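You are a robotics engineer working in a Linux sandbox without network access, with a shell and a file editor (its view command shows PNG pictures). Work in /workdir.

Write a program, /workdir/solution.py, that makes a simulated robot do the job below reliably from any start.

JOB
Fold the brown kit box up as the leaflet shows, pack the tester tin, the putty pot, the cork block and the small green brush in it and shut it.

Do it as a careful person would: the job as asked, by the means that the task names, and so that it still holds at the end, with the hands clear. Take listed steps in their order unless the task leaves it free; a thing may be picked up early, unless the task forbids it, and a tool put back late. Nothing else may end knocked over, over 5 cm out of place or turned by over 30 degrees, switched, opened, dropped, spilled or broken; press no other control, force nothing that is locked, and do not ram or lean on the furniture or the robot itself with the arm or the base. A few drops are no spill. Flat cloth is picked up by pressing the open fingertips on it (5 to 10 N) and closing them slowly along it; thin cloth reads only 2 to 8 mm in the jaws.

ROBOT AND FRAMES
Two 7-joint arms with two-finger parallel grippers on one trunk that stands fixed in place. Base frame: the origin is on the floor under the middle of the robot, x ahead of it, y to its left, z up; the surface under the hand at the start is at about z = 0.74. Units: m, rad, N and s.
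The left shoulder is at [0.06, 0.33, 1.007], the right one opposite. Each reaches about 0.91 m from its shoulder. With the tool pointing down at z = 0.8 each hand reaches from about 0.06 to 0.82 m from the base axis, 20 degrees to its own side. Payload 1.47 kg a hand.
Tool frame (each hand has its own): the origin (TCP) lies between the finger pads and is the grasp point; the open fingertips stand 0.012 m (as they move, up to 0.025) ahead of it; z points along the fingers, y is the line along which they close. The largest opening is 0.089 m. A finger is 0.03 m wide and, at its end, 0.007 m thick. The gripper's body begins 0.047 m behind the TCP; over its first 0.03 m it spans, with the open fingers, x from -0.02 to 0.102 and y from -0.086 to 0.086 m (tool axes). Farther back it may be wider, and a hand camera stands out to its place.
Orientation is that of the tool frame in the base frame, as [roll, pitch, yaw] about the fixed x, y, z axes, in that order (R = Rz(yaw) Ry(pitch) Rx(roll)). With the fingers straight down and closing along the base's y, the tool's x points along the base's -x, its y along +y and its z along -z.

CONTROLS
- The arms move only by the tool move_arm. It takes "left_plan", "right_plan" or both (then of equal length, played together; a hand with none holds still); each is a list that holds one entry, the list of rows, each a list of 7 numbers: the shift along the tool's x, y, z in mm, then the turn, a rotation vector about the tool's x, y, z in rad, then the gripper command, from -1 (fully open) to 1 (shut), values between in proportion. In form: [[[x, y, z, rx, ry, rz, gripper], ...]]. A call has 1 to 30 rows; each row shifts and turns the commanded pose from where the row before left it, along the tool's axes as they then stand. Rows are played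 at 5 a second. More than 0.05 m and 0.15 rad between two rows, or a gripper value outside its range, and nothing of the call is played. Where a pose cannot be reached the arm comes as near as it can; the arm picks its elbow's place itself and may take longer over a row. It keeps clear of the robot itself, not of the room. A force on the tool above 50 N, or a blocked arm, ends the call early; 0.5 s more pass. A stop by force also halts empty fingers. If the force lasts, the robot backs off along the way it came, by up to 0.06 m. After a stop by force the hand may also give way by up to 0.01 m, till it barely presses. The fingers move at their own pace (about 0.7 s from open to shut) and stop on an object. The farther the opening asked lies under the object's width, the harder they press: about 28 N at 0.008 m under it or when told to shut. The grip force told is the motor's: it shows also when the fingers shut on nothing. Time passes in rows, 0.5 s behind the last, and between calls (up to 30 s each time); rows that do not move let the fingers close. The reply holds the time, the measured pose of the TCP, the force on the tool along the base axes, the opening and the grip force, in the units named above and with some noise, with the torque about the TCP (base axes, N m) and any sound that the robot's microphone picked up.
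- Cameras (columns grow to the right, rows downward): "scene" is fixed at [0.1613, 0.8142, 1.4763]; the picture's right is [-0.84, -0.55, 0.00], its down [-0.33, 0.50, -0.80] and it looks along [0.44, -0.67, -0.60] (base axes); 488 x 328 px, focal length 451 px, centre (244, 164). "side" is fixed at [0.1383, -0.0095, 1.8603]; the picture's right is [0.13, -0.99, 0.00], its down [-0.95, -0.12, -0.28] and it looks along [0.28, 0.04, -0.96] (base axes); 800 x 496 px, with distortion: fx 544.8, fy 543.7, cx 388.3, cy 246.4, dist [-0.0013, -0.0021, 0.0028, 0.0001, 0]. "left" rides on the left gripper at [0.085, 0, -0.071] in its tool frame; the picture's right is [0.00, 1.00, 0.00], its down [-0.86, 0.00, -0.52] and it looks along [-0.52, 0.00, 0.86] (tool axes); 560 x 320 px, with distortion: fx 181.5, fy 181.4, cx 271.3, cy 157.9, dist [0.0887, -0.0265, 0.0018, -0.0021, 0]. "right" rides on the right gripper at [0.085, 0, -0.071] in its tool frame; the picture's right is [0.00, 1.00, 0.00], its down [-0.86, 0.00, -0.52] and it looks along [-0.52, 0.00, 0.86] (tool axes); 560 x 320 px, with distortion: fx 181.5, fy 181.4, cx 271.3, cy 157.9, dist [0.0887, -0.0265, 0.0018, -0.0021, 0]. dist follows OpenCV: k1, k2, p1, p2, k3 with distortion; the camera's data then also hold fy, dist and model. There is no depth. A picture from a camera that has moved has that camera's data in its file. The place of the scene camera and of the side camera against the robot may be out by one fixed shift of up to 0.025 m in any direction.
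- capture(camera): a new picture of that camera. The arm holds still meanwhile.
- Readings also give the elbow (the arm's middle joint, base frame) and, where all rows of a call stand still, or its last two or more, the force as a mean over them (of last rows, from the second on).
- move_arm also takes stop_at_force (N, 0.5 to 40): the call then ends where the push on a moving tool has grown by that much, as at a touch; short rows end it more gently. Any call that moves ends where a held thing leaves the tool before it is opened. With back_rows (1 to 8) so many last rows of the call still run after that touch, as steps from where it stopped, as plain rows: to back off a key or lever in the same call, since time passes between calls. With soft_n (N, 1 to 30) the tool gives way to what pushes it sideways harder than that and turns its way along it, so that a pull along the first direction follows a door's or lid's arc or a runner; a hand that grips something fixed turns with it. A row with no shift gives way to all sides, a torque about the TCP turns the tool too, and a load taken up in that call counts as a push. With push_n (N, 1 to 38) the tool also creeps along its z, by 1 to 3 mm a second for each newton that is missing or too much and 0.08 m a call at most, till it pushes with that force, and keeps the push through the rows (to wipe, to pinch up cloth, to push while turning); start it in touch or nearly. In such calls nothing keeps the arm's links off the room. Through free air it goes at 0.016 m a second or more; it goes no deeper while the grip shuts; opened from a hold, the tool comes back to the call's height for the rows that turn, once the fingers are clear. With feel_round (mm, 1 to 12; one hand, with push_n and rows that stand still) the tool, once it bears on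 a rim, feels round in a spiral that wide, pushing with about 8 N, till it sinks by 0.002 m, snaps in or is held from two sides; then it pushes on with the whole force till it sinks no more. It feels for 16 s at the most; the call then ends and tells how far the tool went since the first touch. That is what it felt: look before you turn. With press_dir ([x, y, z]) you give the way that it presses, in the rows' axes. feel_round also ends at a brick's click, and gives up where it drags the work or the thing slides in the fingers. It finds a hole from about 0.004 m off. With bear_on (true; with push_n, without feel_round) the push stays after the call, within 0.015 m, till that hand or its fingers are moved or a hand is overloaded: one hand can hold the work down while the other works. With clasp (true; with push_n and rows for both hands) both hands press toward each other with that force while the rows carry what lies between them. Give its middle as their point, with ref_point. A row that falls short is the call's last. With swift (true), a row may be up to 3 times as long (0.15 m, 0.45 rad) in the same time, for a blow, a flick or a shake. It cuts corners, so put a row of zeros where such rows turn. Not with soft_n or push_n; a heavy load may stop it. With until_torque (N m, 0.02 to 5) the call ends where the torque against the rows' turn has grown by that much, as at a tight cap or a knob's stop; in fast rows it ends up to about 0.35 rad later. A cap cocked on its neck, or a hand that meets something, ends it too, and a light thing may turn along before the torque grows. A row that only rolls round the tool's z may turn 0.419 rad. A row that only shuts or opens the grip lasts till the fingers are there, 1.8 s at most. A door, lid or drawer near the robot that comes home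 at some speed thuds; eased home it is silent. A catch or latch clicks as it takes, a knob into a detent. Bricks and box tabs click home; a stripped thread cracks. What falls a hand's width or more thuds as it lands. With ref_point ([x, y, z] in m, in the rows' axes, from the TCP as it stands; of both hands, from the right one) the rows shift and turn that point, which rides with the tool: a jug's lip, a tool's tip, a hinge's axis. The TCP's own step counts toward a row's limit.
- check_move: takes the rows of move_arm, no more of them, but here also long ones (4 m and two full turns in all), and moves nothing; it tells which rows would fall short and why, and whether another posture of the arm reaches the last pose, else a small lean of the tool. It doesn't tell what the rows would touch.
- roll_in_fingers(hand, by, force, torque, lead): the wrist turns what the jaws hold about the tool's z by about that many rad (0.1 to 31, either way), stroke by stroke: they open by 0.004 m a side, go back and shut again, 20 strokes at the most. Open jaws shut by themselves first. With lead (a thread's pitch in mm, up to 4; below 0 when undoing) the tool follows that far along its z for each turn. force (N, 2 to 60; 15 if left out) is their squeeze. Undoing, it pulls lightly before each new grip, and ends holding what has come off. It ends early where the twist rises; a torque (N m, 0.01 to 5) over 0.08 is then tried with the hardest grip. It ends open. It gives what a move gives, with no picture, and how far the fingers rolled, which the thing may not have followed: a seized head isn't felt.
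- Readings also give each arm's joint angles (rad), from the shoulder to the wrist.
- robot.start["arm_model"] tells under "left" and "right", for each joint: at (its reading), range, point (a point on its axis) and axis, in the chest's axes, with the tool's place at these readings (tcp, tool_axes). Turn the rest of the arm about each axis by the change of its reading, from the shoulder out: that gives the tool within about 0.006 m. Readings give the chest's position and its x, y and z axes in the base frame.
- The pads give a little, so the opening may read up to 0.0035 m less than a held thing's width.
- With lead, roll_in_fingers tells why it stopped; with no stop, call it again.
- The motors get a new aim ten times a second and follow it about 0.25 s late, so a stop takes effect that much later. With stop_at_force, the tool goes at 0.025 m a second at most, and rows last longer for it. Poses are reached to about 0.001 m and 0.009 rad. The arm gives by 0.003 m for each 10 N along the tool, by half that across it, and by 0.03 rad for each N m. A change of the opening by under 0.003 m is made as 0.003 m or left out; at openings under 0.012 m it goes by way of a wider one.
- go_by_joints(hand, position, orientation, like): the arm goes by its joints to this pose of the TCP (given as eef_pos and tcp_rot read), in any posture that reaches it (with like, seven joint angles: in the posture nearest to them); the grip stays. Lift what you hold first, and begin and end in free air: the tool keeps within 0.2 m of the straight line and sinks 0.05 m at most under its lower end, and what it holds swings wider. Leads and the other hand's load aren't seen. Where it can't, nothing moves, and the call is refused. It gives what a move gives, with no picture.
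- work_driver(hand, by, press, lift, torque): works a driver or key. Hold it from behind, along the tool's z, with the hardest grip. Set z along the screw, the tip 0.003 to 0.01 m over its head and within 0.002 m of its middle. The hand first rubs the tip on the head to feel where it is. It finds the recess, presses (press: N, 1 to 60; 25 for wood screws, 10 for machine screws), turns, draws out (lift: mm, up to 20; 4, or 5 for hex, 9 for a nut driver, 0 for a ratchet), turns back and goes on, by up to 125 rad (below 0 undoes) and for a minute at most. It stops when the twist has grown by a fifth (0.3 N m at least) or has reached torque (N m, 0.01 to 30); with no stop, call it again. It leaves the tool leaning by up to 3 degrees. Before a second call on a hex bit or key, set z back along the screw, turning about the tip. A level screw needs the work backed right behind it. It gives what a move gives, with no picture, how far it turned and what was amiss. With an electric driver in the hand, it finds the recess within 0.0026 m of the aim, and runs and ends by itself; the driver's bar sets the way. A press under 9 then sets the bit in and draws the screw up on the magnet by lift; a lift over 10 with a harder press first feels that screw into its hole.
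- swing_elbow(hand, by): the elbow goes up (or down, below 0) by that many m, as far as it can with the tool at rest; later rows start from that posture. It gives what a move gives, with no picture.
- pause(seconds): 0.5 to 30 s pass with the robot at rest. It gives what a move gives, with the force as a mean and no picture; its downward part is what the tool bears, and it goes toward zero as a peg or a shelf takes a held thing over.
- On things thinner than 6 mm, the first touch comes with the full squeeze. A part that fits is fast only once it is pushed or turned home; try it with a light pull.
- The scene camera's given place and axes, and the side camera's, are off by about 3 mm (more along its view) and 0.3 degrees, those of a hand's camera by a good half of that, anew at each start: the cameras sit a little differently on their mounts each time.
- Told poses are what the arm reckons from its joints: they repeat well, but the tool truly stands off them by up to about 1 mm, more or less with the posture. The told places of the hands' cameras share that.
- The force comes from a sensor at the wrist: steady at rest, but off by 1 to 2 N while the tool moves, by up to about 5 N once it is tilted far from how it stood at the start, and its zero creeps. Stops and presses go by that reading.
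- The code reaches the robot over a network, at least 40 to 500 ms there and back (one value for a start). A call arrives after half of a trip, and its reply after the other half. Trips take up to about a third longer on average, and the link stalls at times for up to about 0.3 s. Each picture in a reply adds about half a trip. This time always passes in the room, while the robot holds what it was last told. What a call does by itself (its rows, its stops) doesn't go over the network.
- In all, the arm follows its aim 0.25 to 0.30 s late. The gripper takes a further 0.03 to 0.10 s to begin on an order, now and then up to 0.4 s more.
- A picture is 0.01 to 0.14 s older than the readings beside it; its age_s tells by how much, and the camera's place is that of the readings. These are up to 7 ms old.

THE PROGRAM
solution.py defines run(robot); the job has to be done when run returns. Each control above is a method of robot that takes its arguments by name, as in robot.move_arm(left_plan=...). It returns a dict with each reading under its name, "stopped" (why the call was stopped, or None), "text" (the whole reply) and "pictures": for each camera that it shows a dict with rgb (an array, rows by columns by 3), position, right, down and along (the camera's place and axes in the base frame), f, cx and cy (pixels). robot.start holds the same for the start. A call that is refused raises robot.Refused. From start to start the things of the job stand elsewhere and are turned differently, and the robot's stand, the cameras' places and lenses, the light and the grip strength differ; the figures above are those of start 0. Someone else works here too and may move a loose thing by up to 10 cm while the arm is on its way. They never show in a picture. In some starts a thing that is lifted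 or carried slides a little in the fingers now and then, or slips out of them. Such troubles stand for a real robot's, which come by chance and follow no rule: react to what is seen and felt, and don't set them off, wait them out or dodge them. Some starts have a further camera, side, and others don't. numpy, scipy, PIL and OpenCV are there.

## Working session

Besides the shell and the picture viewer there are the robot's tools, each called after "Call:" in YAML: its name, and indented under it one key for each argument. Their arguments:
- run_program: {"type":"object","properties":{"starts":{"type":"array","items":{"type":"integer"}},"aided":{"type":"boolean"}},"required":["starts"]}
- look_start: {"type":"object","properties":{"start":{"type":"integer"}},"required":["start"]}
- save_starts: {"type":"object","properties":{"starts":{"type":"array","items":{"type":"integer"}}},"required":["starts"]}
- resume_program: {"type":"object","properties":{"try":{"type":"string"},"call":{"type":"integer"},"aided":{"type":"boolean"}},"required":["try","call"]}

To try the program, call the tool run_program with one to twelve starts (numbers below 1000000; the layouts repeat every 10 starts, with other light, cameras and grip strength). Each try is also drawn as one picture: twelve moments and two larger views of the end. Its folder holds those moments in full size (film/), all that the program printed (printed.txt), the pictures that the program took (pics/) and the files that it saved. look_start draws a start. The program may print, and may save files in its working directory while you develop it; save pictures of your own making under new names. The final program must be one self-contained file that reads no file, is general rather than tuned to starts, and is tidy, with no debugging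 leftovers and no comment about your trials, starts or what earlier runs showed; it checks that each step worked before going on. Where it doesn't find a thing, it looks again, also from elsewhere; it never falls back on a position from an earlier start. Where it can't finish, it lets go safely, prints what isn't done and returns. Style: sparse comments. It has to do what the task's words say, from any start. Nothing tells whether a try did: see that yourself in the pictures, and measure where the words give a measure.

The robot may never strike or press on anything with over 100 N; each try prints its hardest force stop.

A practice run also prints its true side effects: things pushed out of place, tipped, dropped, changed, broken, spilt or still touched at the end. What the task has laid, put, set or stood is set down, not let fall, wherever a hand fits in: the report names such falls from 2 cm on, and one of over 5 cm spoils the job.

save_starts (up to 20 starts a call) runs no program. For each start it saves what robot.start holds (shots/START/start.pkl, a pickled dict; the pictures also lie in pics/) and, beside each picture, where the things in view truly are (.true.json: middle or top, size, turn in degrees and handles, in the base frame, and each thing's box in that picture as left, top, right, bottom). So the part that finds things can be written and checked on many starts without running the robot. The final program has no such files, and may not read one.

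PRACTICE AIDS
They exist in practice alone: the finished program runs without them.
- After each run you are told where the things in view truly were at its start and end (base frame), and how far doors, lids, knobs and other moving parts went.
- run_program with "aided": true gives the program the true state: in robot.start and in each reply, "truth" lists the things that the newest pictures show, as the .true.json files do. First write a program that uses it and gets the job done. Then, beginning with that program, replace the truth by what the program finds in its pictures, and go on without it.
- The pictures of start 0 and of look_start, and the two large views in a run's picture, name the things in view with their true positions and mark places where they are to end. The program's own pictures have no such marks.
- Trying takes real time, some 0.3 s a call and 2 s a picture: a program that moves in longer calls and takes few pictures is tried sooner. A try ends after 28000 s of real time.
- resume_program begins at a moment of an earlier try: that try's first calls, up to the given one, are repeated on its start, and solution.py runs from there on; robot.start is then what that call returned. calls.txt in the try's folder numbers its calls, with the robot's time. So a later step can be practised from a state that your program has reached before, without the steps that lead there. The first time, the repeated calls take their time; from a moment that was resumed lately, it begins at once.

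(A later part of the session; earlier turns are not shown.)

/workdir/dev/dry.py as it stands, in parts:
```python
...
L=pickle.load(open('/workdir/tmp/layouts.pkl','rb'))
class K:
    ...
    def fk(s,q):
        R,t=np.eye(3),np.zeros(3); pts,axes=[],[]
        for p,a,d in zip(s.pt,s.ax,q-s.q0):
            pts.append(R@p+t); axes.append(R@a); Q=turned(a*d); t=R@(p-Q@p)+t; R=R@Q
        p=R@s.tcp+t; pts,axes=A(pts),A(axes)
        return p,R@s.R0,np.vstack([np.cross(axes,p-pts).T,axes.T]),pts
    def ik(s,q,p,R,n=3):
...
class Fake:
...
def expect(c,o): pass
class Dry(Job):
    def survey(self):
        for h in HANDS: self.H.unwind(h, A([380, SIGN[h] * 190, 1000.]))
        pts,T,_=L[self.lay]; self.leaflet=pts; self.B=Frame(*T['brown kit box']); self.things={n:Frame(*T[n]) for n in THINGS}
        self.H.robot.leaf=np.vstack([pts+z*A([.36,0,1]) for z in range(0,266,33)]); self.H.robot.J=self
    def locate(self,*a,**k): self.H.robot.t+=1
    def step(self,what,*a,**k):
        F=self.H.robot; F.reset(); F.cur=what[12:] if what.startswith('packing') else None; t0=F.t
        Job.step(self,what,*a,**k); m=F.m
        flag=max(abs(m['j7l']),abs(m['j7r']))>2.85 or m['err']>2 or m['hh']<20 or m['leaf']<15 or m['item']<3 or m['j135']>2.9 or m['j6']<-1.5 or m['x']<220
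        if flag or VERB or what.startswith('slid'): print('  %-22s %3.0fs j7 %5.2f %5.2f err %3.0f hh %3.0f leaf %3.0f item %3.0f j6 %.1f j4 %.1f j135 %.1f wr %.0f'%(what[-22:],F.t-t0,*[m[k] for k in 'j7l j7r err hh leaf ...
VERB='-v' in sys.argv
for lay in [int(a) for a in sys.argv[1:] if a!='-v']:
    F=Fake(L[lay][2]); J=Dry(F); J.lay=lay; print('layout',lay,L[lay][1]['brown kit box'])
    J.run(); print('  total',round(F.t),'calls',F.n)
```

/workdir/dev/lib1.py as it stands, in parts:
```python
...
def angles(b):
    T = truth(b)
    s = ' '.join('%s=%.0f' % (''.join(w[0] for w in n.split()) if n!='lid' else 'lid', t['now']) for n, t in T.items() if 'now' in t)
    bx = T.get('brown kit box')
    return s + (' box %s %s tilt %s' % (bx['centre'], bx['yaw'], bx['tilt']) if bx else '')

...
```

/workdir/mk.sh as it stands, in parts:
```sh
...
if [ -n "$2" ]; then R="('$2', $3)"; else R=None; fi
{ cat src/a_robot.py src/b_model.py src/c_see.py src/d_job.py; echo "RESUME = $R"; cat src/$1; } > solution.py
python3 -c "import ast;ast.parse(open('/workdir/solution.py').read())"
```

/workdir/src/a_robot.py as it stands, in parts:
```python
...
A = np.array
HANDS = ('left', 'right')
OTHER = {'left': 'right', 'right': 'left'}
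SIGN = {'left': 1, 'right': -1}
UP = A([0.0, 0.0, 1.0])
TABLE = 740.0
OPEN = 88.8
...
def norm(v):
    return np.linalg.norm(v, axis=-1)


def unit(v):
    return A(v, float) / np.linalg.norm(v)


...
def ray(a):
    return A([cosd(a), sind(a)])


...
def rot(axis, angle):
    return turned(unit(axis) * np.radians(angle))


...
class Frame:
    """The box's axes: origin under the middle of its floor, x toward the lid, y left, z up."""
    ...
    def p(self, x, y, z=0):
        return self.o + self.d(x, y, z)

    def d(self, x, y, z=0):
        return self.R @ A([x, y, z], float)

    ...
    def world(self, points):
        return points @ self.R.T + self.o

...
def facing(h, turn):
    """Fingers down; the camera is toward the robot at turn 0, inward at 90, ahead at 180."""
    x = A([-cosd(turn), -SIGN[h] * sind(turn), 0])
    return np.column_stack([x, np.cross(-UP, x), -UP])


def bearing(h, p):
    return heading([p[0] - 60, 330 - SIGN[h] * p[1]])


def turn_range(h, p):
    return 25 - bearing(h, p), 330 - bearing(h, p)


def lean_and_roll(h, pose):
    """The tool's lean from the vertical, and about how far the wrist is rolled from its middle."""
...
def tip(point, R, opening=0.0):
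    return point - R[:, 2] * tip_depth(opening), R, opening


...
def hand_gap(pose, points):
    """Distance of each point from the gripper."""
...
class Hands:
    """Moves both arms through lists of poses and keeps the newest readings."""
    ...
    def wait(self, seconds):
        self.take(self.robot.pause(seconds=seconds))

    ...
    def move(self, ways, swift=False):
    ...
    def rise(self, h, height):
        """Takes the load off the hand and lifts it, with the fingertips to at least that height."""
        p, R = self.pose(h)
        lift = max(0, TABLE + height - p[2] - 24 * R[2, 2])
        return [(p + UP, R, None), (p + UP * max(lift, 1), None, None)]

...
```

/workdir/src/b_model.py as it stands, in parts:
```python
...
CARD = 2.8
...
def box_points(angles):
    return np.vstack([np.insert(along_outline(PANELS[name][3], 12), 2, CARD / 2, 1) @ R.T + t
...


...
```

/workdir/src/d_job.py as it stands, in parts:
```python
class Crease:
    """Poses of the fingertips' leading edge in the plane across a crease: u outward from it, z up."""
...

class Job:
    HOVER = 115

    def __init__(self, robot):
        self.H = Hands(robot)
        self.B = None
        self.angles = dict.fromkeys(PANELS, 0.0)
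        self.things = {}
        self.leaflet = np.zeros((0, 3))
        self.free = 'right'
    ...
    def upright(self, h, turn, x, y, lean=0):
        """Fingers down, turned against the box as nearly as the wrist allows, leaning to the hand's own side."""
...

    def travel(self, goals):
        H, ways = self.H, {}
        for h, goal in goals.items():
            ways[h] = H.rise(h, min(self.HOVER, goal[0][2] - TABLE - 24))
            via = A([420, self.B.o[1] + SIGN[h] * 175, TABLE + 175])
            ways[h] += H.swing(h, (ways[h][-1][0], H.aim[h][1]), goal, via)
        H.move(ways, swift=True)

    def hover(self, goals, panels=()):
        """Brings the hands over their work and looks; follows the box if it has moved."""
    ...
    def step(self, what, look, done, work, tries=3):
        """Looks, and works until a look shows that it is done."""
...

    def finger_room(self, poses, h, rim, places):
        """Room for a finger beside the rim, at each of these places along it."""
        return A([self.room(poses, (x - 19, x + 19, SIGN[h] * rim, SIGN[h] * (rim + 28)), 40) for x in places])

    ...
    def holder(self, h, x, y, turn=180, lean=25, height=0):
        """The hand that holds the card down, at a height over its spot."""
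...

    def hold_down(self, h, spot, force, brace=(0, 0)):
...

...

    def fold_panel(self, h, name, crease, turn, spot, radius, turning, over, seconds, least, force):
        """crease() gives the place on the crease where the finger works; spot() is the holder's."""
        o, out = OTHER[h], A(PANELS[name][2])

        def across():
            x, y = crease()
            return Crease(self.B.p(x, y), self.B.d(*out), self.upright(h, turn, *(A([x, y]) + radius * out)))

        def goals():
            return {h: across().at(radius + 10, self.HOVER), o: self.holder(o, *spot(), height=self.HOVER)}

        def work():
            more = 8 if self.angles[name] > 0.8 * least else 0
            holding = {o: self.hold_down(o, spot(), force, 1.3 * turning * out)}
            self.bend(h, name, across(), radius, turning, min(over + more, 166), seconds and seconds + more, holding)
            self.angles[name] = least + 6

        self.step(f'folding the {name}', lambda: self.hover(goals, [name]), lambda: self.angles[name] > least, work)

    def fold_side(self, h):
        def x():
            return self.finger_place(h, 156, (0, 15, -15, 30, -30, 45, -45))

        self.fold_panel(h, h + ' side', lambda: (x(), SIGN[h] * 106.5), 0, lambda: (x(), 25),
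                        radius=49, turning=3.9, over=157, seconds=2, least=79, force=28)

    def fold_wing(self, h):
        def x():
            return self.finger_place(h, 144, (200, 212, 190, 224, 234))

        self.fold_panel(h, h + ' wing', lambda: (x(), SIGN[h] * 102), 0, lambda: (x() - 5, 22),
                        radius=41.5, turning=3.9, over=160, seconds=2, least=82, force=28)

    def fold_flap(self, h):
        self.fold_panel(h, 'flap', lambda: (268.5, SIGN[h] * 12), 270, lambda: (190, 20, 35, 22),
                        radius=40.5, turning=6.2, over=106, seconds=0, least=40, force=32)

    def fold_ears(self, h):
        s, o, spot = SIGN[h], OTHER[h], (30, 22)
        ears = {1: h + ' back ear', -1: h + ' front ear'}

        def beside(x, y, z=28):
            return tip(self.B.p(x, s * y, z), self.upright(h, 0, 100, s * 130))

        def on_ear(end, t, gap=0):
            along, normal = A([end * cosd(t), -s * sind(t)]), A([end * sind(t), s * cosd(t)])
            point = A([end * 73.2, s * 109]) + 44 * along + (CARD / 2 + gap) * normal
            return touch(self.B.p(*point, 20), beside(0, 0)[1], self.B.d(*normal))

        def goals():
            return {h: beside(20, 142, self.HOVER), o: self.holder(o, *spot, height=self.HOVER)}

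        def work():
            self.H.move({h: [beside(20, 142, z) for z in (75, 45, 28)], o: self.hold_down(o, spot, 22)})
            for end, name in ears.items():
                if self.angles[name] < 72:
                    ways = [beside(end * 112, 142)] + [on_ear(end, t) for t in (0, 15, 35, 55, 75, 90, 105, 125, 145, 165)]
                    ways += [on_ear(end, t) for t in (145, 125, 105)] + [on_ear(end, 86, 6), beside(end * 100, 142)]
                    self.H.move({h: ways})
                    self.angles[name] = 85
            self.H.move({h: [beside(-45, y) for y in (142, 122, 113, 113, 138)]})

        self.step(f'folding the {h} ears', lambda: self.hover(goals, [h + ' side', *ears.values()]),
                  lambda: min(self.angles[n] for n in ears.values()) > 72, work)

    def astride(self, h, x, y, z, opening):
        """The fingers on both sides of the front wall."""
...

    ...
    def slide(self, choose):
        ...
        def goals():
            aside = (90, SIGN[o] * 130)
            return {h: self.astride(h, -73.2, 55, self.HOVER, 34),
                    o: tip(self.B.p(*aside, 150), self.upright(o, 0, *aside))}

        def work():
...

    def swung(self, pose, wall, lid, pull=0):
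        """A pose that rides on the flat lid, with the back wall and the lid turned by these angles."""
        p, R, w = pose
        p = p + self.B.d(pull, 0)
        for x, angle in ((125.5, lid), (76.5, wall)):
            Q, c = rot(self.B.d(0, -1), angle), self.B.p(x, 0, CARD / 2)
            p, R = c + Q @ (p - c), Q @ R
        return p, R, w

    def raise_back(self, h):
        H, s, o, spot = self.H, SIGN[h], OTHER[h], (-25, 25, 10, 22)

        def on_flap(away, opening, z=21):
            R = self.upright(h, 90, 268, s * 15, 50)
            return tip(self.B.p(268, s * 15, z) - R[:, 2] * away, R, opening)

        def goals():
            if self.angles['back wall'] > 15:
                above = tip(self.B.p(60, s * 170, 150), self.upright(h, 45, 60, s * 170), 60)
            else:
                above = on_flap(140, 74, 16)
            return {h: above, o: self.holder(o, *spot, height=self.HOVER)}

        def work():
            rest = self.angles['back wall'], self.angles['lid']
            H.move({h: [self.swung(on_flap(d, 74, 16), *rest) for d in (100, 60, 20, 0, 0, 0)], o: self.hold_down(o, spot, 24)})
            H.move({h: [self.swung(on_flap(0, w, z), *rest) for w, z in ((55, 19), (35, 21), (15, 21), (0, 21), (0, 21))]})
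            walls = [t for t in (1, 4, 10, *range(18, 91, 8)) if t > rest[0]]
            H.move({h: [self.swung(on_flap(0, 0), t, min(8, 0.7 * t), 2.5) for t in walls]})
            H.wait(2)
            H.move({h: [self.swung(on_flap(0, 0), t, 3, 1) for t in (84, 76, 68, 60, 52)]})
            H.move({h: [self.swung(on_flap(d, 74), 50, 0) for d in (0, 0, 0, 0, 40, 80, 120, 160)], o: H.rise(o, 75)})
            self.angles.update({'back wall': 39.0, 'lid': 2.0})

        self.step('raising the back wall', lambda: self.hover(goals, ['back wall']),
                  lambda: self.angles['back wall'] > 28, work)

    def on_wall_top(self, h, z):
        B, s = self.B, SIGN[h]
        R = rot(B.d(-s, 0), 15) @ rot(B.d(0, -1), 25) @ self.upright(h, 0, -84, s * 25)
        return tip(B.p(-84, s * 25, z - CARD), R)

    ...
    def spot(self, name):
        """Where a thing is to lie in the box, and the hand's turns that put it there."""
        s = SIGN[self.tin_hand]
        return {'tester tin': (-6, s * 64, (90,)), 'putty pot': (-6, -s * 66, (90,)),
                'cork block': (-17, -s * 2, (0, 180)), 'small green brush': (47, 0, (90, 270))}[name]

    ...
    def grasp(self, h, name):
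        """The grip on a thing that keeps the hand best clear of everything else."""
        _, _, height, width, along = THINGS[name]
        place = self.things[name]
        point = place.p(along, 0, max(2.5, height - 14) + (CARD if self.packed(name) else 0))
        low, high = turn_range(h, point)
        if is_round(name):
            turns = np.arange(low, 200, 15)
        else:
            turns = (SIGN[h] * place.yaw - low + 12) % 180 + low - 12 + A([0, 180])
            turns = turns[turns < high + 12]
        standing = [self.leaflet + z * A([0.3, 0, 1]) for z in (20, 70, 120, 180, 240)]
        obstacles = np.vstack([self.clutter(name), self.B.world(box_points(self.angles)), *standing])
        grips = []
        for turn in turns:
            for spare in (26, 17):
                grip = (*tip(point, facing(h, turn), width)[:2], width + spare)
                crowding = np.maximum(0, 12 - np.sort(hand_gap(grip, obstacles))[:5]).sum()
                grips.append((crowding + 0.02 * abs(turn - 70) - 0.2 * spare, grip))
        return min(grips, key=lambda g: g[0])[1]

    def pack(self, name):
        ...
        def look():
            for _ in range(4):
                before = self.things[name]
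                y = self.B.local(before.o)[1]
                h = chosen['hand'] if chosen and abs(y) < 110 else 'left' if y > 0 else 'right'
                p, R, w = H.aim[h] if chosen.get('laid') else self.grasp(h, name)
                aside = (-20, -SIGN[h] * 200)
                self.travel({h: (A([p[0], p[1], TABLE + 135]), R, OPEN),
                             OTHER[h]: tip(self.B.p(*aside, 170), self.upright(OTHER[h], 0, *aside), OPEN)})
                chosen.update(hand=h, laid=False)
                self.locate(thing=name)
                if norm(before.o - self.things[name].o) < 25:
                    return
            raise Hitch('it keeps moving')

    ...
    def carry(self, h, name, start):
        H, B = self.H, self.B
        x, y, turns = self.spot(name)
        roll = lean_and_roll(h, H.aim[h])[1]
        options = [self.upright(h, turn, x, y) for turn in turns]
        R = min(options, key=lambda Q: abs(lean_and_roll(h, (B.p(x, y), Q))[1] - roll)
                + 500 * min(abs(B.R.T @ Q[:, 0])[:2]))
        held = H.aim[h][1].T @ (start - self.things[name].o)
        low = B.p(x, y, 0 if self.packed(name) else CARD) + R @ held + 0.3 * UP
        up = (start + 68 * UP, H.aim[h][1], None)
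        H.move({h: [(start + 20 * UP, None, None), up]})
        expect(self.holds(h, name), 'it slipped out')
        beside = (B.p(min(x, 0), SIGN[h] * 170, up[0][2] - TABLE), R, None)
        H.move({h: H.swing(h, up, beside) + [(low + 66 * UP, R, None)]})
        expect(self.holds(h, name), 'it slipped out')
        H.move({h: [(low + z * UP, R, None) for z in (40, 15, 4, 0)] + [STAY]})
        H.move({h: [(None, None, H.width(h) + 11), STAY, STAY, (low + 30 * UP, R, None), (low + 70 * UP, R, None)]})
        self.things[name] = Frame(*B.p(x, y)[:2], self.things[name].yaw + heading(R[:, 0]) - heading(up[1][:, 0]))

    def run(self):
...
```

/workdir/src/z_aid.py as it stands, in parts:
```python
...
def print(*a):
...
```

```bash
cd /workdir && python3 - <<'E'
s=open('src/d_job.py').read()
def rep(a,b,n=1):
    global s
    assert s.count(a)>=1,a
    s=s.replace(a,b)
rep("""    def finger_room(""","""    def standing_leaflet(self):
        return np.vstack([self.leaflet + z * A([0.3, 0, 1]) for z in range(20, 261, 30)])

    def clear_turn(self, h, x, y):
        \"\"\"The camera ahead, or turned inward as far as the leaflet demands.\"\"\"
        for turn in (180, 165, 150):
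            pose = tip(self.B.p(x, y), self.upright(h, turn, x, y))
            if np.min(hand_gap(pose, self.standing_leaflet()), initial=99) > 25:
                return turn
        return 135

    def finger_room(""")
rep("""    def fold_panel(self, h, name, crease, turn, spot, radius,""","""    def fold_panel(self, h, name, crease, spot, radius,""")
rep("""            x, y = crease()
            return Crease(self.B.p(x, y), self.B.d(*out), self.upright(h, turn, *(A([x, y]) + radius * out)))
""","""            rim = A(crease()) + (radius + 16) * out
            turn = 270 if out[0] else self.clear_turn(h, *rim)
            return Crease(self.B.p(*crease()), self.B.d(*out), self.upright(h, turn, *rim))
""")
rep("SIGN[h] * 106.5), 0, lambda","SIGN[h] * 106.5), lambda")
rep("SIGN[h] * 102), 0, lambda","SIGN[h] * 102), lambda")
rep("SIGN[h] * 12), 270, lambda: (190, 20, 35, 22)","SIGN[h] * 12), lambda: (175, 22, 165, 22)")
rep("""        def beside(x, y, z=28):
            return tip(self.B.p(x, s * y, z), self.upright(h, 0, 100, s * 130))
""","""        turn = self.clear_turn(h, 115, s * 142)

        def beside(x, y, z=28):
            return tip(self.B.p(x, s * y, z), self.upright(h, turn, 0, s * 130))
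""")
rep("ears = {1: h + ' back ear', -1: h + ' front ear'}\n\n","ears = {1: h + ' back ear', -1: h + ' front ear'}\n")
rep("""            aside = (90, SIGN[o] * 130)
            return {h: self.astride(h, -73.2, 55, self.HOVER, 34),
                    o: tip(self.B.p(*aside, 150), self.upright(o, 0, *aside))}
""","""            return {h: self.astride(h, -73.2, 55, self.HOVER, 34), o: self.aside(o, 130)}
""")
rep("""    def travel(self, goals):""","""    def aside(self, h, y, opening=0):
        \"\"\"Out of the other hand's way, with a good view of the box.\"\"\"
        return tip(self.B.p(50, SIGN[h] * y, 170), self.upright(h, 170, 50, SIGN[h] * y), opening)

    def travel(self, goals):""")
rep("""                aside = (-20, -SIGN[h] * 200)
                self.travel({h: (A([p[0], p[1], TABLE + 135]), R, OPEN),
                             OTHER[h]: tip(self.B.p(*aside, 170), self.upright(OTHER[h], 0, *aside), OPEN)})
""","""                self.travel({h: (A([p[0], p[1], TABLE + 135]), R, OPEN), OTHER[h]: self.aside(OTHER[h], 210, OPEN)})
""")
rep("""        \"\"\"Where a thing is to lie in the box, and the hand's turns that put it there.\"\"\"""","""        \"\"\"Where a thing is to lie in the box, and the hand's turn that puts it there.\"\"\"""")
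rep("""(-6, s * 64, (90,)), 'putty pot': (-6, -s * 66, (90,)),""","""(-6, s * 64, 90), 'putty pot': (-6, -s * 66, 90),""")
rep("""(-17, -s * 2, (0, 180)), 'small green brush': (47, 0, (90, 270))""","""(-17, -s * 2, 180), 'small green brush': (47, 0, 90)""")
rep("""        x, y, turns = self.spot(name)
        roll = lean_and_roll(h, H.aim[h])[1]
        options = [self.upright(h, turn, x, y) for turn in turns]
        R = min(options, key=lambda Q: abs(lean_and_roll(h, (B.p(x, y), Q))[1] - roll)
                + 500 * min(abs(B.R.T @ Q[:, 0])[:2]))
""","""        x, y, turn = self.spot(name)
        R = self.upright(h, turn, x, y)
""")
rep("""        standing = [self.leaflet + z * A([0.3, 0, 1]) for z in (20, 70, 120, 180, 240)]
""","")
rep("self.B.world(box_points(self.angles)), *standing])","self.B.world(box_points(self.angles)), self.standing_leaflet()])")
rep("""            turns = np.arange(low, 200, 15)""","""            turns = np.arange(low + 20, 240, 15)""")
rep("""            turns = (SIGN[h] * place.yaw - low + 12) % 180 + low - 12 + A([0, 180])
            turns = turns[turns < high + 12]""","""            turns = (SIGN[h] * place.yaw - low) % 180 + low + A([0, 180])
            turns = turns[turns < high]""")
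rep("0.02 * abs(turn - 70)","0.04 * abs(turn - 120)")
rep("self.upright(h, 45, 60, s * 170), 60)","self.upright(h, 170, 60, s * 170), 60)")
open('src/d_job.py','w').write(s)
s=open('src/a_robot.py').read()
rep("return 25 - bearing(h, p), 330 - bearing(h, p)","return 40 - bearing(h, p), 330 - bearing(h, p)")
open('src/a_robot.py','w').write(s)
E
python3 dev/dry.py 0 1 2 3 4 5 6 7 8 9
```

```text
layout 0 [499. -45.  -4.]
  nt wall into its slots  40s j7  1.77  2.50 err   0 hh   0 leaf 141 item  28 j6 0.4 j4 1.9 j135 1.7 wr 274 
  sliding the box         12s j7  2.27  2.36 err   0 hh  87 leaf 141 item  44 j6 0.4 j4 1.9 j135 1.6 wr 252 [ 390.  -105.    -2.3]
  folding the flap        22s j7  2.27  1.82 err   0 hh   0 leaf 178 item 133 j6 0.6 j4 1.0 j135 3.0 wr 285 
  folding the right wing  25s j7  0.79  1.82 err   0 hh  15 leaf 155 item  75 j6 0.6 j4 1.0 j135 3.1 wr 457 
  folding the left wing   23s j7  1.12 -0.49 err   0 hh  24 leaf 108 item  96 j6 0.7 j4 1.3 j135 3.1 wr 546 
  sliding the box         12s j7  3.05 -0.32 err   0 hh 122 leaf 120 item  45 j6 0.5 j4 1.5 j135 2.8 wr 333 [470. -45.  -2.]
  raising the back wall   24s j7  2.66 -3.05 err 161 hh  26 leaf 227 item  88 j6 0.8 j4 1.1 j135 3.1 wr 299 
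   the small green brush  18s j7  1.39 -2.95 err   0 hh   5 leaf 130 item   6 j6 1.4 j4 1.8 j135 2.8 wr 400 
  shutting the lid        36s j7 -1.31 -1.72 err   0 hh   5 leaf 130 item  16 j6 1.2 j4 1.0 j135 2.5 wr 289 
  total 358 calls 144
layout 1 [465. -46.  -8.]
  nt wall into its slots  40s j7  1.78  2.65 err   0 hh   0 leaf 173 item  27 j6 0.4 j4 2.0 j135 1.6 wr 243 
  sliding the box         12s j7  2.22  2.48 err   0 hh  86 leaf 184 item  42 j6 0.4 j4 2.0 j135 1.7 wr 258 [390. -96.  -4.]
  folding the flap        22s j7  2.23  1.85 err   0 hh   0 leaf 199 item 122 j6 0.6 j4 1.0 j135 3.0 wr 292 
  folding the right wing  25s j7  0.74  1.84 err   0 hh  15 leaf 167 item  32 j6 0.6 j4 1.0 j135 3.0 wr 453 
  folding the left wing   23s j7  1.08 -0.47 err   0 hh  24 leaf 135 item 110 j6 0.7 j4 1.3 j135 3.1 wr 541 
  sliding the box         12s j7  3.04 -0.29 err   0 hh 122 leaf 153 item  41 j6 0.5 j4 1.5 j135 2.8 wr 340 [470. -36.  -2.]
  raising the back wall   24s j7  2.68 -3.05 err 160 hh  26 leaf 217 item  82 j6 0.8 j4 1.1 j135 3.1 wr 292 
   the small green brush  18s j7  1.36 -2.16 err   0 hh   5 leaf 124 item   6 j6 1.4 j4 1.7 j135 2.8 wr 428 
  shutting the lid        36s j7 -1.31 -1.69 err   0 hh   5 leaf 124 item  16 j6 1.2 j4 1.0 j135 2.5 wr 292 
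  total 356 calls 144
layout 2 [434. -53.  12.]
  nt wall into its slots  40s j7  2.64  1.64 err   0 hh   0 leaf 231 item  45 j6 0.5 j4 2.1 j135 1.4 wr 205 
  sliding the box         12s j7  2.48  2.00 err   0 hh  82 leaf 219 item  44 j6 0.3 j4 2.0 j135 1.4 wr 264 [ 390. -113.   -2.]
  folding the flap        20s j7  0.43  1.95 err   0 hh   0 leaf 194 item 119 j6 0.6 j4 1.0 j135 1.1 wr 374 
  folding the right wing  25s j7 -0.17  1.73 err   0 hh  15 leaf 170 item  32 j6 0.7 j4 1.0 j135 1.1 wr 468 
  sliding the box         12s j7  2.23 -0.41 err   0 hh 122 leaf 140 item  93 j6 0.4 j4 1.5 j135 1.4 wr 253 [470. -43.  -2.]
  packing the cork block  19s j7  1.27 -1.26 err   0 hh  36 leaf  96 item   5 j6 0.8 j4 1.8 j135 3.1 wr 403 
   the small green brush  18s j7  1.18 -2.20 err   0 hh   5 leaf 132 item   6 j6 0.6 j4 1.8 j135 3.0 wr 405 
  shutting the lid        36s j7 -1.28 -1.10 err   0 hh   5 leaf 132 item  14 j6 0.5 j4 1.1 j135 3.0 wr 290 
  total 357 calls 144
layout 3 [458.  37.  13.]
  nt wall into its slots  40s j7  2.66  1.66 err   0 hh   0 leaf 216 item  86 j6 0.4 j4 2.0 j135 1.6 wr 232 
  sliding the box         12s j7  2.48  2.07 err   0 hh  82 leaf 202 item  60 j6 0.3 j4 2.0 j135 1.6 wr 290 [360.  -63.    5.5]
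  folding the flap        20s j7  0.61  2.02 err   0 hh   0 leaf 217 item  76 j6 0.5 j4 1.0 j135 1.1 wr 351 
  folding the right wing  25s j7 -0.17  1.72 err   0 hh  15 leaf 153 item   8 j6 0.6 j4 1.0 j135 1.5 wr 448 
  sliding the box         12s j7  0.63  2.02 err   0 hh 122 leaf 148 item  60 j6 0.3 j4 1.9 j135 1.2 wr 308 [470.   7.  -2.]
  raising the back wall   24s j7 -2.55 -2.10 err   0 hh  25 leaf 179 item  96 j6 -1.6 j4 1.1 j135 3.0 wr 359 
   the small green brush  17s j7  0.43 -0.95 err   0 hh   5 leaf 145 item   6 j6 0.8 j4 1.7 j135 3.1 wr 386 
  shutting the lid        36s j7 -2.84  0.83 err  42 hh   5 leaf 146 item  13 j6 -0.4 j4 1.0 j135 3.0 wr 241 
  total 353 calls 144
layout 4 [537.  38. -24.]
  nt wall into its slots  40s j7  1.06  2.60 err   0 hh   0 leaf  79 item  32 j6 0.6 j4 1.6 j135 2.7 wr 309 
  sliding the box         12s j7  2.28  2.47 err   0 hh  63 leaf 108 item  47 j6 0.3 j4 1.6 j135 2.7 wr 263 [370.  -32.   -5.7]
  folding the flap        21s j7  2.27  1.94 err   0 hh   0 leaf 209 item  67 j6 0.6 j4 1.0 j135 2.8 wr 315 
  folding the right wing  24s j7  0.65  1.94 err   0 hh  15 leaf 182 item  17 j6 0.5 j4 1.0 j135 2.9 wr 424 
  folding the left wing   23s j7  0.90 -0.40 err   0 hh  25 leaf 139 item  53 j6 0.6 j4 1.6 j135 3.0 wr 497 
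  sliding the box         12s j7  2.27  0.47 err   0 hh 122 leaf 156 item 126 j6 0.3 j4 1.7 j135 2.7 wr 262 [470. -42.  -2.]
  packing the cork block  19s j7  1.32 -1.04 err   0 hh  36 leaf  11 item   5 j6 0.8 j4 1.7 j135 3.0 wr 419 
  total 356 calls 144
layout 5 [484.  -2.  22.]
  nt wall into its slots  40s j7  2.64  1.31 err   0 hh   0 leaf 236 item  52 j6 0.5 j4 1.8 j135 1.6 wr 255 
  sliding the box         12s j7  2.49  2.17 err   0 hh  66 leaf 222 item  42 j6 0.3 j4 1.8 j135 1.6 wr 311 [380. -82.  -2.]
  folding the flap        20s j7  0.43  2.13 err   0 hh   0 leaf 231 item  85 j6 0.6 j4 1.0 j135 1.0 wr 356 
  folding the right wing  25s j7 -0.20  1.77 err   0 hh  15 leaf 205 item  15 j6 0.6 j4 1.0 j135 1.6 wr 457 
  sliding the box         12s j7  2.22  0.42 err   0 hh 122 leaf 170 item 131 j6 0.3 j4 1.7 j135 1.3 wr 249 [470. -42.  -2.]
  packing the cork block  20s j7  1.28 -0.77 err   0 hh  36 leaf  99 item   5 j6 0.8 j4 1.8 j135 3.0 wr 413 
   the small green brush  17s j7  1.19 -1.34 err   0 hh  33 leaf 171 item   6 j6 0.7 j4 1.8 j135 2.9 wr 428 
  total 357 calls 144
layout 6 [548. -68.  19.]
  folding the left ears   20s j7  0.50 -0.64 err   0 hh   8 leaf  34 item  61 j6 0.6 j4 1.4 j135 1.0 wr 333 
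  nt wall into its slots  40s j7  2.60  1.11 err   0 hh   0 leaf 117 item  85 j6 0.7 j4 1.6 j135 2.5 wr 318 
  sliding the box         12s j7  2.47  2.08 err   0 hh  70 leaf  89 item  46 j6 0.3 j4 1.7 j135 2.5 wr 343 [ 390. -108.   -2.]
  folding the flap        20s j7  0.44  2.03 err   0 hh   0 leaf 144 item 113 j6 0.6 j4 1.0 j135 1.0 wr 375 
  folding the right wing  25s j7  0.13  1.74 err   0 hh  15 leaf 114 item  28 j6 0.6 j4 1.0 j135 1.4 wr 470 
  sliding the box         12s j7  2.20 -0.42 err   0 hh 122 leaf  98 item  41 j6 0.3 j4 1.5 j135 1.2 wr 255 [470. -38.  -2.]
  packing the cork block  20s j7 -2.20 -0.68 err   0 hh  36 leaf   8 item   5 j6 0.8 j4 1.8 j135 2.4 wr 379 
   the small green brush  18s j7 -0.35 -1.32 err   0 hh   5 leaf  73 item   6 j6 0.7 j4 1.8 j135 1.8 wr 379 
  shutting the lid        36s j7 -2.52 -1.19 err   0 hh   5 leaf  74 item  15 j6 -0.2 j4 1.0 j135 3.0 wr 206 
  total 357 calls 144
layout 7 [544.  -8. -15.]
  nt wall into its slots  40s j7  1.32  2.63 err   0 hh   0 leaf 160 item  49 j6 0.5 j4 1.6 j135 2.7 wr 303 
  sliding the box         12s j7  2.22  2.49 err   0 hh  82 leaf 185 item  64 j6 0.3 j4 1.7 j135 2.7 wr 271 [370.  -18.   -6.3]
  folding the flap        21s j7  2.21  2.00 err   0 hh   0 leaf 243 item  70 j6 0.5 j4 1.0 j135 2.8 wr 321 
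  folding the right wing  24s j7  0.59  1.98 err   0 hh  15 leaf 219 item  15 j6 0.5 j4 1.0 j135 2.9 wr 417 
  folding the left wing   23s j7  0.86 -0.34 err   0 hh  26 leaf 156 item  50 j6 0.6 j4 1.6 j135 3.0 wr 491 
  sliding the box         12s j7  1.41  0.49 err   0 hh 122 leaf 178 item  91 j6 0.8 j4 1.7 j135 2.7 wr 257 [470.  -8.  -2.]
  raising the back wall   24s j7 -2.94 -3.04 err 162 hh  25 leaf 290 item  97 j6 0.2 j4 1.0 j135 3.0 wr 286 
  packing the tester tin  17s j7 -2.93 -0.77 err   0 hh  82 leaf 194 item  50 j6 0.6 j4 1.9 j135 2.7 wr 394 
  packing the cork block  20s j7 -1.32 -1.82 err   0 hh  36 leaf  88 item   5 j6 0.7 j4 1.8 j135 3.0 wr 383 
   the small green brush  17s j7  1.03 -2.07 err   0 hh  33 leaf 196 item   6 j6 1.0 j4 1.7 j135 2.9 wr 383 
  shutting the lid        36s j7 -2.66 -1.69 err  97 hh  33 leaf 196 item  16 j6 -0.2 j4 0.9 j135 3.0 wr 244 
  total 357 calls 144
layout 8 [ 519. -129.    1.]
  nt wall into its slots  40s j7  2.51  1.60 err   0 hh   0 leaf 122 item  45 j6 0.6 j4 1.6 j135 2.1 wr 277 
  sliding the box         12s j7  2.37  2.01 err   0 hh  87 leaf 139 item  43 j6 0.3 j4 1.5 j135 2.1 wr 339 [ 390. -109.   -2.]
  folding the flap        20s j7  0.41  1.97 err   0 hh   0 leaf 129 item 113 j6 0.7 j4 1.0 j135 1.2 wr 371 
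  folding the right wing  25s j7 -0.20  1.73 err   0 hh  15 leaf 106 item  53 j6 0.7 j4 1.0 j135 1.2 wr 466 
  sliding the box         12s j7  2.24 -0.40 err   0 hh 122 leaf  72 item  41 j6 0.4 j4 1.5 j135 1.5 wr 252 [470. -49.  -2.]
  packing the tester tin  17s j7 -1.88 -0.00 err   0 hh  82 leaf 152 item  47 j6 0.4 j4 2.0 j135 3.0 wr 337 
   the small green brush  18s j7  0.34 -1.11 err   0 hh  33 leaf 101 item   6 j6 0.5 j4 1.8 j135 2.9 wr 383 
  shutting the lid        36s j7 -2.46 -1.18 err   0 hh  33 leaf 101 item  14 j6 -0.2 j4 1.1 j135 3.0 wr 218 
  total 354 calls 144
layout 9 [457.  85. -15.]
  nt wall into its slots  40s j7  1.49  2.59 err   0 hh   0 leaf  72 item  58 j6 0.6 j4 1.9 j135 2.2 wr 232 
  sliding the box         12s j7  1.82  2.44 err   0 hh  82 leaf  93 item  71 j6 0.4 j4 2.0 j135 2.2 wr 288 [390.   5. -15.]
  folding the flap        21s j7  1.79  2.03 err   0 hh   0 leaf 139 item  99 j6 0.7 j4 1.0 j135 1.6 wr 355 
  folding the right wing  25s j7 -0.65  2.03 err   0 hh  15 leaf 131 item   7 j6 0.7 j4 1.0 j135 1.2 wr 411 
  sliding the box         12s j7  1.24  0.72 err   0 hh 122 leaf 118 item 128 j6 0.7 j4 1.5 j135 2.4 wr 306 [470.  35.  -2.]
  raising the back wall   24s j7 -3.05 -2.54 err 185 hh  26 leaf 146 item  92 j6 -1.3 j4 1.0 j135 3.1 wr 319 
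  packing the tester tin  18s j7 -3.01  0.23 err 185 hh  82 leaf 115 item  33 j6 0.4 j4 2.0 j135 3.1 wr 413 
  packing the cork block  20s j7 -2.26 -0.92 err   0 hh  36 leaf  56 item   5 j6 0.5 j4 2.1 j135 3.1 wr 395 
  shutting the lid        36s j7 -3.05 -0.94 err  70 hh  33 leaf  59 item  14 j6 -0.3 j4 0.8 j135 3.0 wr 217 
  total 358 calls 144
```

```bash
cd /workdir && python3 - <<'E'
s=open('src/d_job.py').read()
def rep(a,b,n=1):
    global s
    assert s.count(a)>=1,a
    s=s.replace(a,b)
a=s.index("    def swung(self"); b=s.index("    def on_wall_top")
s=s[:a]+'''    def raise_back(self, h):
        """Pinches the flap and carries it round the back wall's crease."""
        H, s, o, spot = self.H, SIGN[h], OTHER[h], (-25, 25, 10, 22)

        def on_flap(wall, lid, opening, away=0, z=21, pull=0):
            total = wall + lid
            x, z0 = A([76.5, CARD / 2]) + 49 * ray(wall) + (142.5 + pull) * ray(total)
            R = self.upright(h, 270, 268, s * 25, LEAN)
            Q = rot(self.B.d(0, -1), ROLL * total)
            return tip(self.B.p(x, s * 25, z0) + Q @ (UP * (z - CARD / 2) - R[:, 2] * away), Q @ R, opening)

        def goals():
            above = self.aside(h, 170) if self.angles['back wall'] > 15 else on_flap(0, 0, 74, 120)
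            return {h: above, o: self.holder(o, *spot, height=self.HOVER)}

        def work():
            rest = self.angles['back wall'], self.angles['lid']
            H.move({h: [on_flap(*rest, 74, away, 16) for away in (90, 55, 20, 0, 0, 0)], o: self.hold_down(o, spot, 24)})
            H.move({h: [on_flap(*rest, opening, 0, z) for opening, z in ((55, 19), (35, 21), (15, 21), (0, 21), (0, 21))]})
            walls = [t for t in (1, 4, 10, *range(18, 91, 8)) if t > rest[0]]
            H.move({h: [on_flap(t, min(8, 0.7 * t), 0, pull=2.5) for t in walls]})
            H.wait(2)
            H.move({h: [on_flap(t, 3, 0, pull=1) for t in (84, 76, 68, 60, 52, 44)]})
            H.move({h: [on_flap(42, 2, 50, away) for away in (0, 0, 0, 30, 60)], o: H.rise(o, 75)})
            self.angles.update({'back wall': 39.0, 'lid': 2.0})

        self.step('raising the back wall', lambda: self.hover(goals, ['back wall']),
                  lambda: self.angles['back wall'] > 28, work)

'''+s[b:]
rep("class Job:\n","LEAN, ROLL = 25, 0.5\n\n\nclass Job:\n")
open('src/d_job.py','w').write(s)
s=open('dev/dry.py').read()
rep("VERB='-v' in sys.argv\n","VERB='-v' in sys.argv\nif __name__!='__main__': sys.argv=sys.argv[:1]\n")
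rep("        if flag or VERB or what.startswith('slid'):","        self.log.append((what,dict(m),{h:F.q[h].copy() for h in HANDS}))\n        if __name__=='__main__' and (flag or VERB or what.startswith('slid')):")
rep("class Dry(Job):\n","class Dry(Job):\n    log=[]\n")
open('dev/dry.py','w').write(s)
E
cat > tmp/t2.py <<'E'
__name__='x'
exec(open('/workdir/dev/dry.py').read())
np.set_printoptions(precision=2)
F=Fake(L[0][2]); k=F.k['left']
for like in ([.4,-.4,0,2.3,0,1.2,-2.6],[.9,-.5,-.4,2.35,-.2,1.25,-2.5],[-1.9,.55,2.2,2.3,-.3,1.2,-2.5],[-1.4,.75,1.9,2.3,-.6,1.2,-2.4],[1.7,-.75,-1.2,2.3,-.6,1.2,-2.4]):
    q=k.ik(A(like,float),A([.38,.19,1.]),facing('left',0),30); print(q,'elbow',k.fk(q)[3][3])
    Hands.EASY_POSTURE=list(q); R={}
    for lay in (0,3,4,6,9):
        F=Fake(L[lay][2]); J=Dry(F); J.lay=lay; J.log=[]; J.run()
        for i,(what,m,qq) in enumerate(J.log): R.setdefault(i,[what]).append((max(abs(m['j7l']),abs(m['j7r'])),m['j135'],m['j6'],m['err']))
    print('  '+' | '.join('%s %.1f %.1f %.1f %.0f'%(v[0][-5:],*A(v[1:]).max(0)[:2],A(v[1:]).min(0)[2],A(v[1:]).max(0)[3]) for i,v in R.items() if i in (4,5,6,8,9,10,13,14,15)))
E
time python3 tmp/t2.py
```

```text
[ 0.43 -0.43 -0.01  2.36 -0.01  1.21 -2.72] elbow [-0.01  0.36  1.3 ]
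  slots 2.9 0.9 0.4 0 | e box 2.6 1.0 0.3 0 |  flap 2.3 1.0 0.3 0 |  wing 0.8 1.1 0.3 0 | e box 2.2 1.7 0.3 0 |  wall 3.0 2.8 -1.6 13 | block 3.0 3.1 -1.7 70 | brush 3.1 2.9 -1.7 194 | e lid 3.1 3.1 -1.7 187
[ 0.91 -0.48 -0.42  2.36 -0.2   1.23 -2.54] elbow [0.02 0.42 1.29]
  slots 2.7 2.7 0.4 0 | e box 2.5 2.7 0.3 0 |  flap 2.3 3.0 0.5 0 |  wing 1.1 3.1 0.6 0 | e box 3.1 2.8 0.3 0 |  wall 3.0 3.1 -1.6 185 | block 3.0 3.1 -1.7 73 | brush 3.1 3.0 -1.7 273 | e lid 3.1 3.1 -1.7 187
[-1.9   0.58  2.46  2.35 -0.36  1.28 -2.39] elbow [0.05 0.46 1.28]
  slots 2.7 2.7 0.4 0 | e box 2.5 2.6 0.3 0 |  flap 2.5 2.8 0.5 0 |  wing 1.1 2.6 0.4 0 | e box 2.4 2.5 0.3 0 |  wall 2.9 3.1 -0.4 42 | block 1.4 2.5 0.6 0 | brush 1.6 2.6 0.6 0 | e lid 2.4 2.7 -0.2 0
[-1.61  0.75  2.27  2.33 -0.56  1.39 -2.21] elbow [0.09 0.51 1.24]
  slots 2.4 2.5 0.5 0 | e box 2.3 2.7 0.3 26 |  flap 2.3 2.7 0.3 0 |  wing 1.1 2.4 0.4 0 | e box 2.5 2.8 0.3 0 |  wall 3.0 3.1 -0.4 45 | block 2.3 2.4 0.5 0 | brush 1.4 2.7 0.6 0 | e lid 2.7 2.7 -0.3 1
[ 1.52 -0.74 -0.87  2.33 -0.55  1.38 -2.22] elbow [0.09 0.5  1.25]
  slots 2.4 2.7 0.5 0 | e box 2.3 2.8 0.3 0 |  flap 2.3 3.0 0.3 0 |  wing 1.1 3.1 0.4 0 | e box 3.1 2.8 0.3 0 |  wall 3.0 3.1 -0.4 0 | block 2.2 3.0 0.7 0 | brush 1.4 3.1 0.7 0 | e lid 2.5 3.0 -0.2 0
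real	1m21.776s
user	1m17.350s
sys	0m4.459s
```

```bash
cd /workdir && cat > tmp/t2.py <<'E'
__name__='x'
exec(open('/workdir/dev/dry.py').read())
np.set_printoptions(precision=2)
Hands.EASY_POSTURE=[-1.9,.58,2.46,2.35,-.36,1.28,-2.39]
_m=Hands.move
def mv(self,ways,**k):
    _m(self,ways,**k); F=self.robot
    if SHOW[0]: print('   ',sys._getframe(1).f_code.co_name,F.q['left'],F.q['right'],round(F.m['err']),round(F.m['hh']))
Hands.move=mv
SHOW=[0]
_r=Job.raise_back
def rb(self,h):
    SHOW[0]=1; _r(self,h); SHOW[0]=0
Job.raise_back=rb
for lay in (0,9):
    F=Fake(L[lay][2]); J=Dry(F); J.lay=lay; J.log=[]; J.run(); print(J.B.pose)
E
time python3 tmp/t2.py
```

```text
    travel [-0.08  0.09  0.63  2.3   0.48  0.64 -2.83] [-0.26  0.97  0.75  1.11 -0.19  1.11  1.87] 0 143
    work [ 0.1   0.5   0.56  2.28  0.3   0.23 -2.71] [-0.14  1.17  0.69  1.08 -0.24  0.92  1.89] 0 143
    work [ 0.1   0.5   0.56  2.28  0.3   0.23 -2.71] [-0.15  1.15  0.69  1.09 -0.24  0.94  1.89] 0 143
    work [ 0.1   0.5   0.56  2.28  0.3   0.23 -2.71] [-2.17  0.13  2.75  2.73  0.21 -0.41  1.73] 0 72
    work [ 0.1   0.5   0.56  2.28  0.3   0.23 -2.71] [-0.48  0.55  0.88  1.93 -0.28  0.34  1.97] 0 72
    work [ 0.01  0.26  0.65  2.28  0.37  0.46 -2.69] [-0.66  0.46  1.05  1.95 -0.16  0.46  1.89] 0 72
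    travel [-0.1   0.09  0.65  2.3   0.48  0.64 -2.82] [-1.15  0.2   1.45  2.1  -0.23  1.03  0.28] 0 72
[470. -45.  -2.]
    travel [-1.12  1.44  1.74  2.32 -1.2   1.25 -1.81] [-0.07  1.04  0.71  0.96 -0.2   1.12  1.97] 0 143
    work [-0.96  1.51  1.4   2.29 -1.52  1.04 -1.71] [ 0.06  1.27  0.65  0.84 -0.24  0.98  1.97] 0 143
    work [-0.96  1.51  1.4   2.29 -1.52  1.04 -1.71] [ 0.05  1.25  0.66  0.86 -0.24  0.99  1.98] 0 143
    work [-0.96  1.51  1.4   2.29 -1.52  1.04 -1.71] [ 2.13  0.36 -1.64  2.53 -0.64 -0.41  2.8 ] 12 69
    work [-0.96  1.51  1.4   2.29 -1.52  1.04 -1.71] [-0.13  0.56  0.66  1.8  -0.24  0.34  2.08] 12 69
    work [-0.98  1.44  1.62  2.3  -1.33  1.15 -1.72] [-0.28  0.45  0.79  1.84 -0.14  0.45  2.  ] 12 69
    travel [-1.12  1.44  1.74  2.32 -1.2   1.25 -1.81] [-0.75  0.31  1.25  1.99 -0.34  1.07  0.51] 12 69
[470.  35.  -2.]
real	0m6.217s
user	0m5.935s
sys	0m0.340s
```

```bash
cd /workdir && cat > tmp/t3.py <<'E'
__name__='x'
exec(open('/workdir/dev/dry.py').read())
np.set_printoptions(precision=2)
F=Fake(L[0][2]); k=F.k['right']; h='right'; s=-1
def swivel(q,p,R,target):
    # walk the null space until the elbow is 'target' m lower than its top
    q=k.ik(q,p,R,40)
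    for _ in range(200):
        _,_,J,pts=k.fk(q); n=np.linalg.svd(J)[2][-1]
        S,E,W=pts[1],pts[3],pts[5]; a=unit(W-S); up=unit(UP-a*a[2]); side=np.cross(a,up)
        def ang(q):
            e=k.fk(q)[3][3]-S; return np.degrees(np.arctan2(e@side,e@up))
        d=target-ang(q)
        if abs(d)<1: break
        g=(ang(q+.01*n)-ang(q))/.01
        q=k.ik(q+n*np.clip(d/g,-.1,.1),p,R,5)
    return q
for turn,lean in ((270,25),(270,35),(90,25),(90,35),(90,50)):
  for roll in (.5,.7,1):
    out=''
    for sw in (15,40,65):
        res=[]
        for y in (-45,35):
            B=Frame(467,y,-2)
            def pose(wall,lid):
                total=wall+lid; x,z0=A([76.5,1.4])+49*ray(wall)+142.5*ray(total)
                R=rot(B.d(-s,0),lean)@facing(h,turn+2); Q=rot(B.d(0,-1),roll*total)
                p,R,_=tip(B.p(x,s*25,z0)+Q@(UP*19.6),Q@R); return p/1000,R
            q=swivel(A([-.2,1,.7,1.1,-.2,1,np.radians(turn-160)]),*pose(0,0),sw); Q=[q]; e=0
            for t in list(range(0,91,4))+list(range(88,40,-4)):
                p,R=pose(t,min(8,.7*t)); q=k.ik(q,p,R,5); Q.append(q); e=max(e,1000*norm(k.fk(q)[0]-p))
            Q=A(Q); res.append((abs(Q[:,6]).max(),abs(Q[:,[0,2,4]]).max(),Q[:,5].min(),abs(np.diff(Q,axis=0)).max(),e,-Q[:,3].min()))
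        r=A(res); out+=' | j7 %.1f j135 %.1f j6 %4.1f dq %.2f e%.0f j4 %.1f'%(r[:,0].max(),r[:,1].max(),r[:,2].min(),r[:,3].max(),r[:,4].max(),-r[:,5].max())
    print(turn,lean,roll,out)
E
time python3 tmp/t3.py
```

```text
270 25 0.5  | j7 2.2 j135 2.4 j6 -0.4 dq 0.54 e0 j4 0.9 | j7 3.0 j135 2.9 j6 -0.4 dq 0.87 e0 j4 0.9 | j7 3.0 j135 2.0 j6 -0.5 dq 1.05 e0 j4 0.9
270 25 0.7  | j7 1.9 j135 1.2 j6 -1.1 dq 0.21 e0 j4 0.9 | j7 2.8 j135 1.9 j6 -1.0 dq 0.42 e0 j4 0.9 | j7 3.0 j135 2.0 j6 -1.0 dq 0.76 e0 j4 0.9
270 25 1  | j7 2.7 j135 1.4 j6 -1.7 dq 1.17 e1 j4 0.9 | j7 2.8 j135 1.6 j6 -1.6 dq 0.57 e0 j4 0.9 | j7 3.1 j135 3.0 j6 -1.2 dq 0.77 e131 j4 0.9
270 35 0.5  | j7 1.6 j135 2.1 j6 -0.7 dq 0.26 e0 j4 1.0 | j7 2.0 j135 1.8 j6 -0.5 dq 0.13 e0 j4 1.0 | j7 3.0 j135 1.4 j6 -0.6 dq 0.52 e0 j4 1.0
270 35 0.7  | j7 1.6 j135 1.7 j6 -1.2 dq 0.33 e0 j4 1.0 | j7 2.0 j135 1.2 j6 -1.1 dq 0.17 e0 j4 1.0 | j7 2.9 j135 1.4 j6 -1.1 dq 0.59 e0 j4 1.0
270 35 1  | j7 1.6 j135 1.4 j6 -1.6 dq 0.32 e0 j4 1.0 | j7 2.6 j135 1.2 j6 -1.6 dq 0.86 e0 j4 1.0 | j7 2.9 j135 1.3 j6 -1.6 dq 0.56 e0 j4 1.0
90 25 0.5  | j7 3.0 j135 2.1 j6 -0.4 dq 0.54 e0 j4 0.9 | j7 1.3 j135 2.9 j6 -0.4 dq 0.81 e0 j4 0.9 | j7 1.0 j135 2.1 j6 -0.1 dq 0.34 e0 j4 0.9
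90 25 0.7  | j7 1.9 j135 1.2 j6 -1.1 dq 0.21 e0 j4 0.9 | j7 1.5 j135 1.9 j6 -1.0 dq 0.42 e0 j4 0.9 | j7 1.1 j135 2.7 j6  0.0 dq 0.31 e0 j4 0.9
90 25 1  | j7 2.0 j135 1.4 j6 -1.7 dq 1.17 e1 j4 0.9 | j7 1.5 j135 1.6 j6 -1.6 dq 0.57 e0 j4 0.9 | j7 1.5 j135 3.0 j6  0.1 dq 0.31 e0 j4 0.9
90 35 0.5  | j7 3.0 j135 2.1 j6 -0.7 dq 0.30 e0 j4 1.0 | j7 1.5 j135 1.8 j6 -0.5 dq 0.13 e0 j4 1.0 | j7 1.2 j135 2.2 j6 -0.8 dq 0.64 e0 j4 1.0
90 35 0.7  | j7 2.9 j135 1.7 j6 -1.2 dq 0.33 e0 j4 1.0 | j7 1.7 j135 1.2 j6 -1.1 dq 0.17 e0 j4 1.0 | j7 1.4 j135 2.0 j6 -1.1 dq 0.61 e0 j4 1.0
90 35 1  | j7 2.8 j135 1.4 j6 -1.6 dq 0.32 e0 j4 1.0 | j7 2.5 j135 1.2 j6 -1.6 dq 0.86 e0 j4 1.0 | j7 2.5 j135 1.3 j6 -1.6 dq 0.56 e0 j4 1.0
90 50 0.5  | j7 3.1 j135 2.2 j6  0.4 dq 1.50 e9 j4 1.1 | j7 2.3 j135 1.7 j6 -0.5 dq 0.11 e0 j4 1.1 | j7 1.4 j135 1.4 j6 -0.6 dq 0.11 e0 j4 1.1
90 50 0.7  | j7 3.1 j135 2.8 j6 -0.8 dq 1.20 e0 j4 1.1 | j7 2.5 j135 1.5 j6 -0.9 dq 0.14 e0 j4 1.1 | j7 1.7 j135 1.3 j6 -1.0 dq 0.14 e0 j4 1.1
90 50 1  | j7 3.1 j135 1.6 j6 -1.1 dq 0.35 e0 j4 1.1 | j7 2.9 j135 1.4 j6 -1.2 dq 0.19 e0 j4 1.1 | j7 2.3 j135 1.2 j6 -1.5 dq 0.18 e0 j4 1.1
real	0m4.668s
user	0m4.813s
sys	0m0.052s
```

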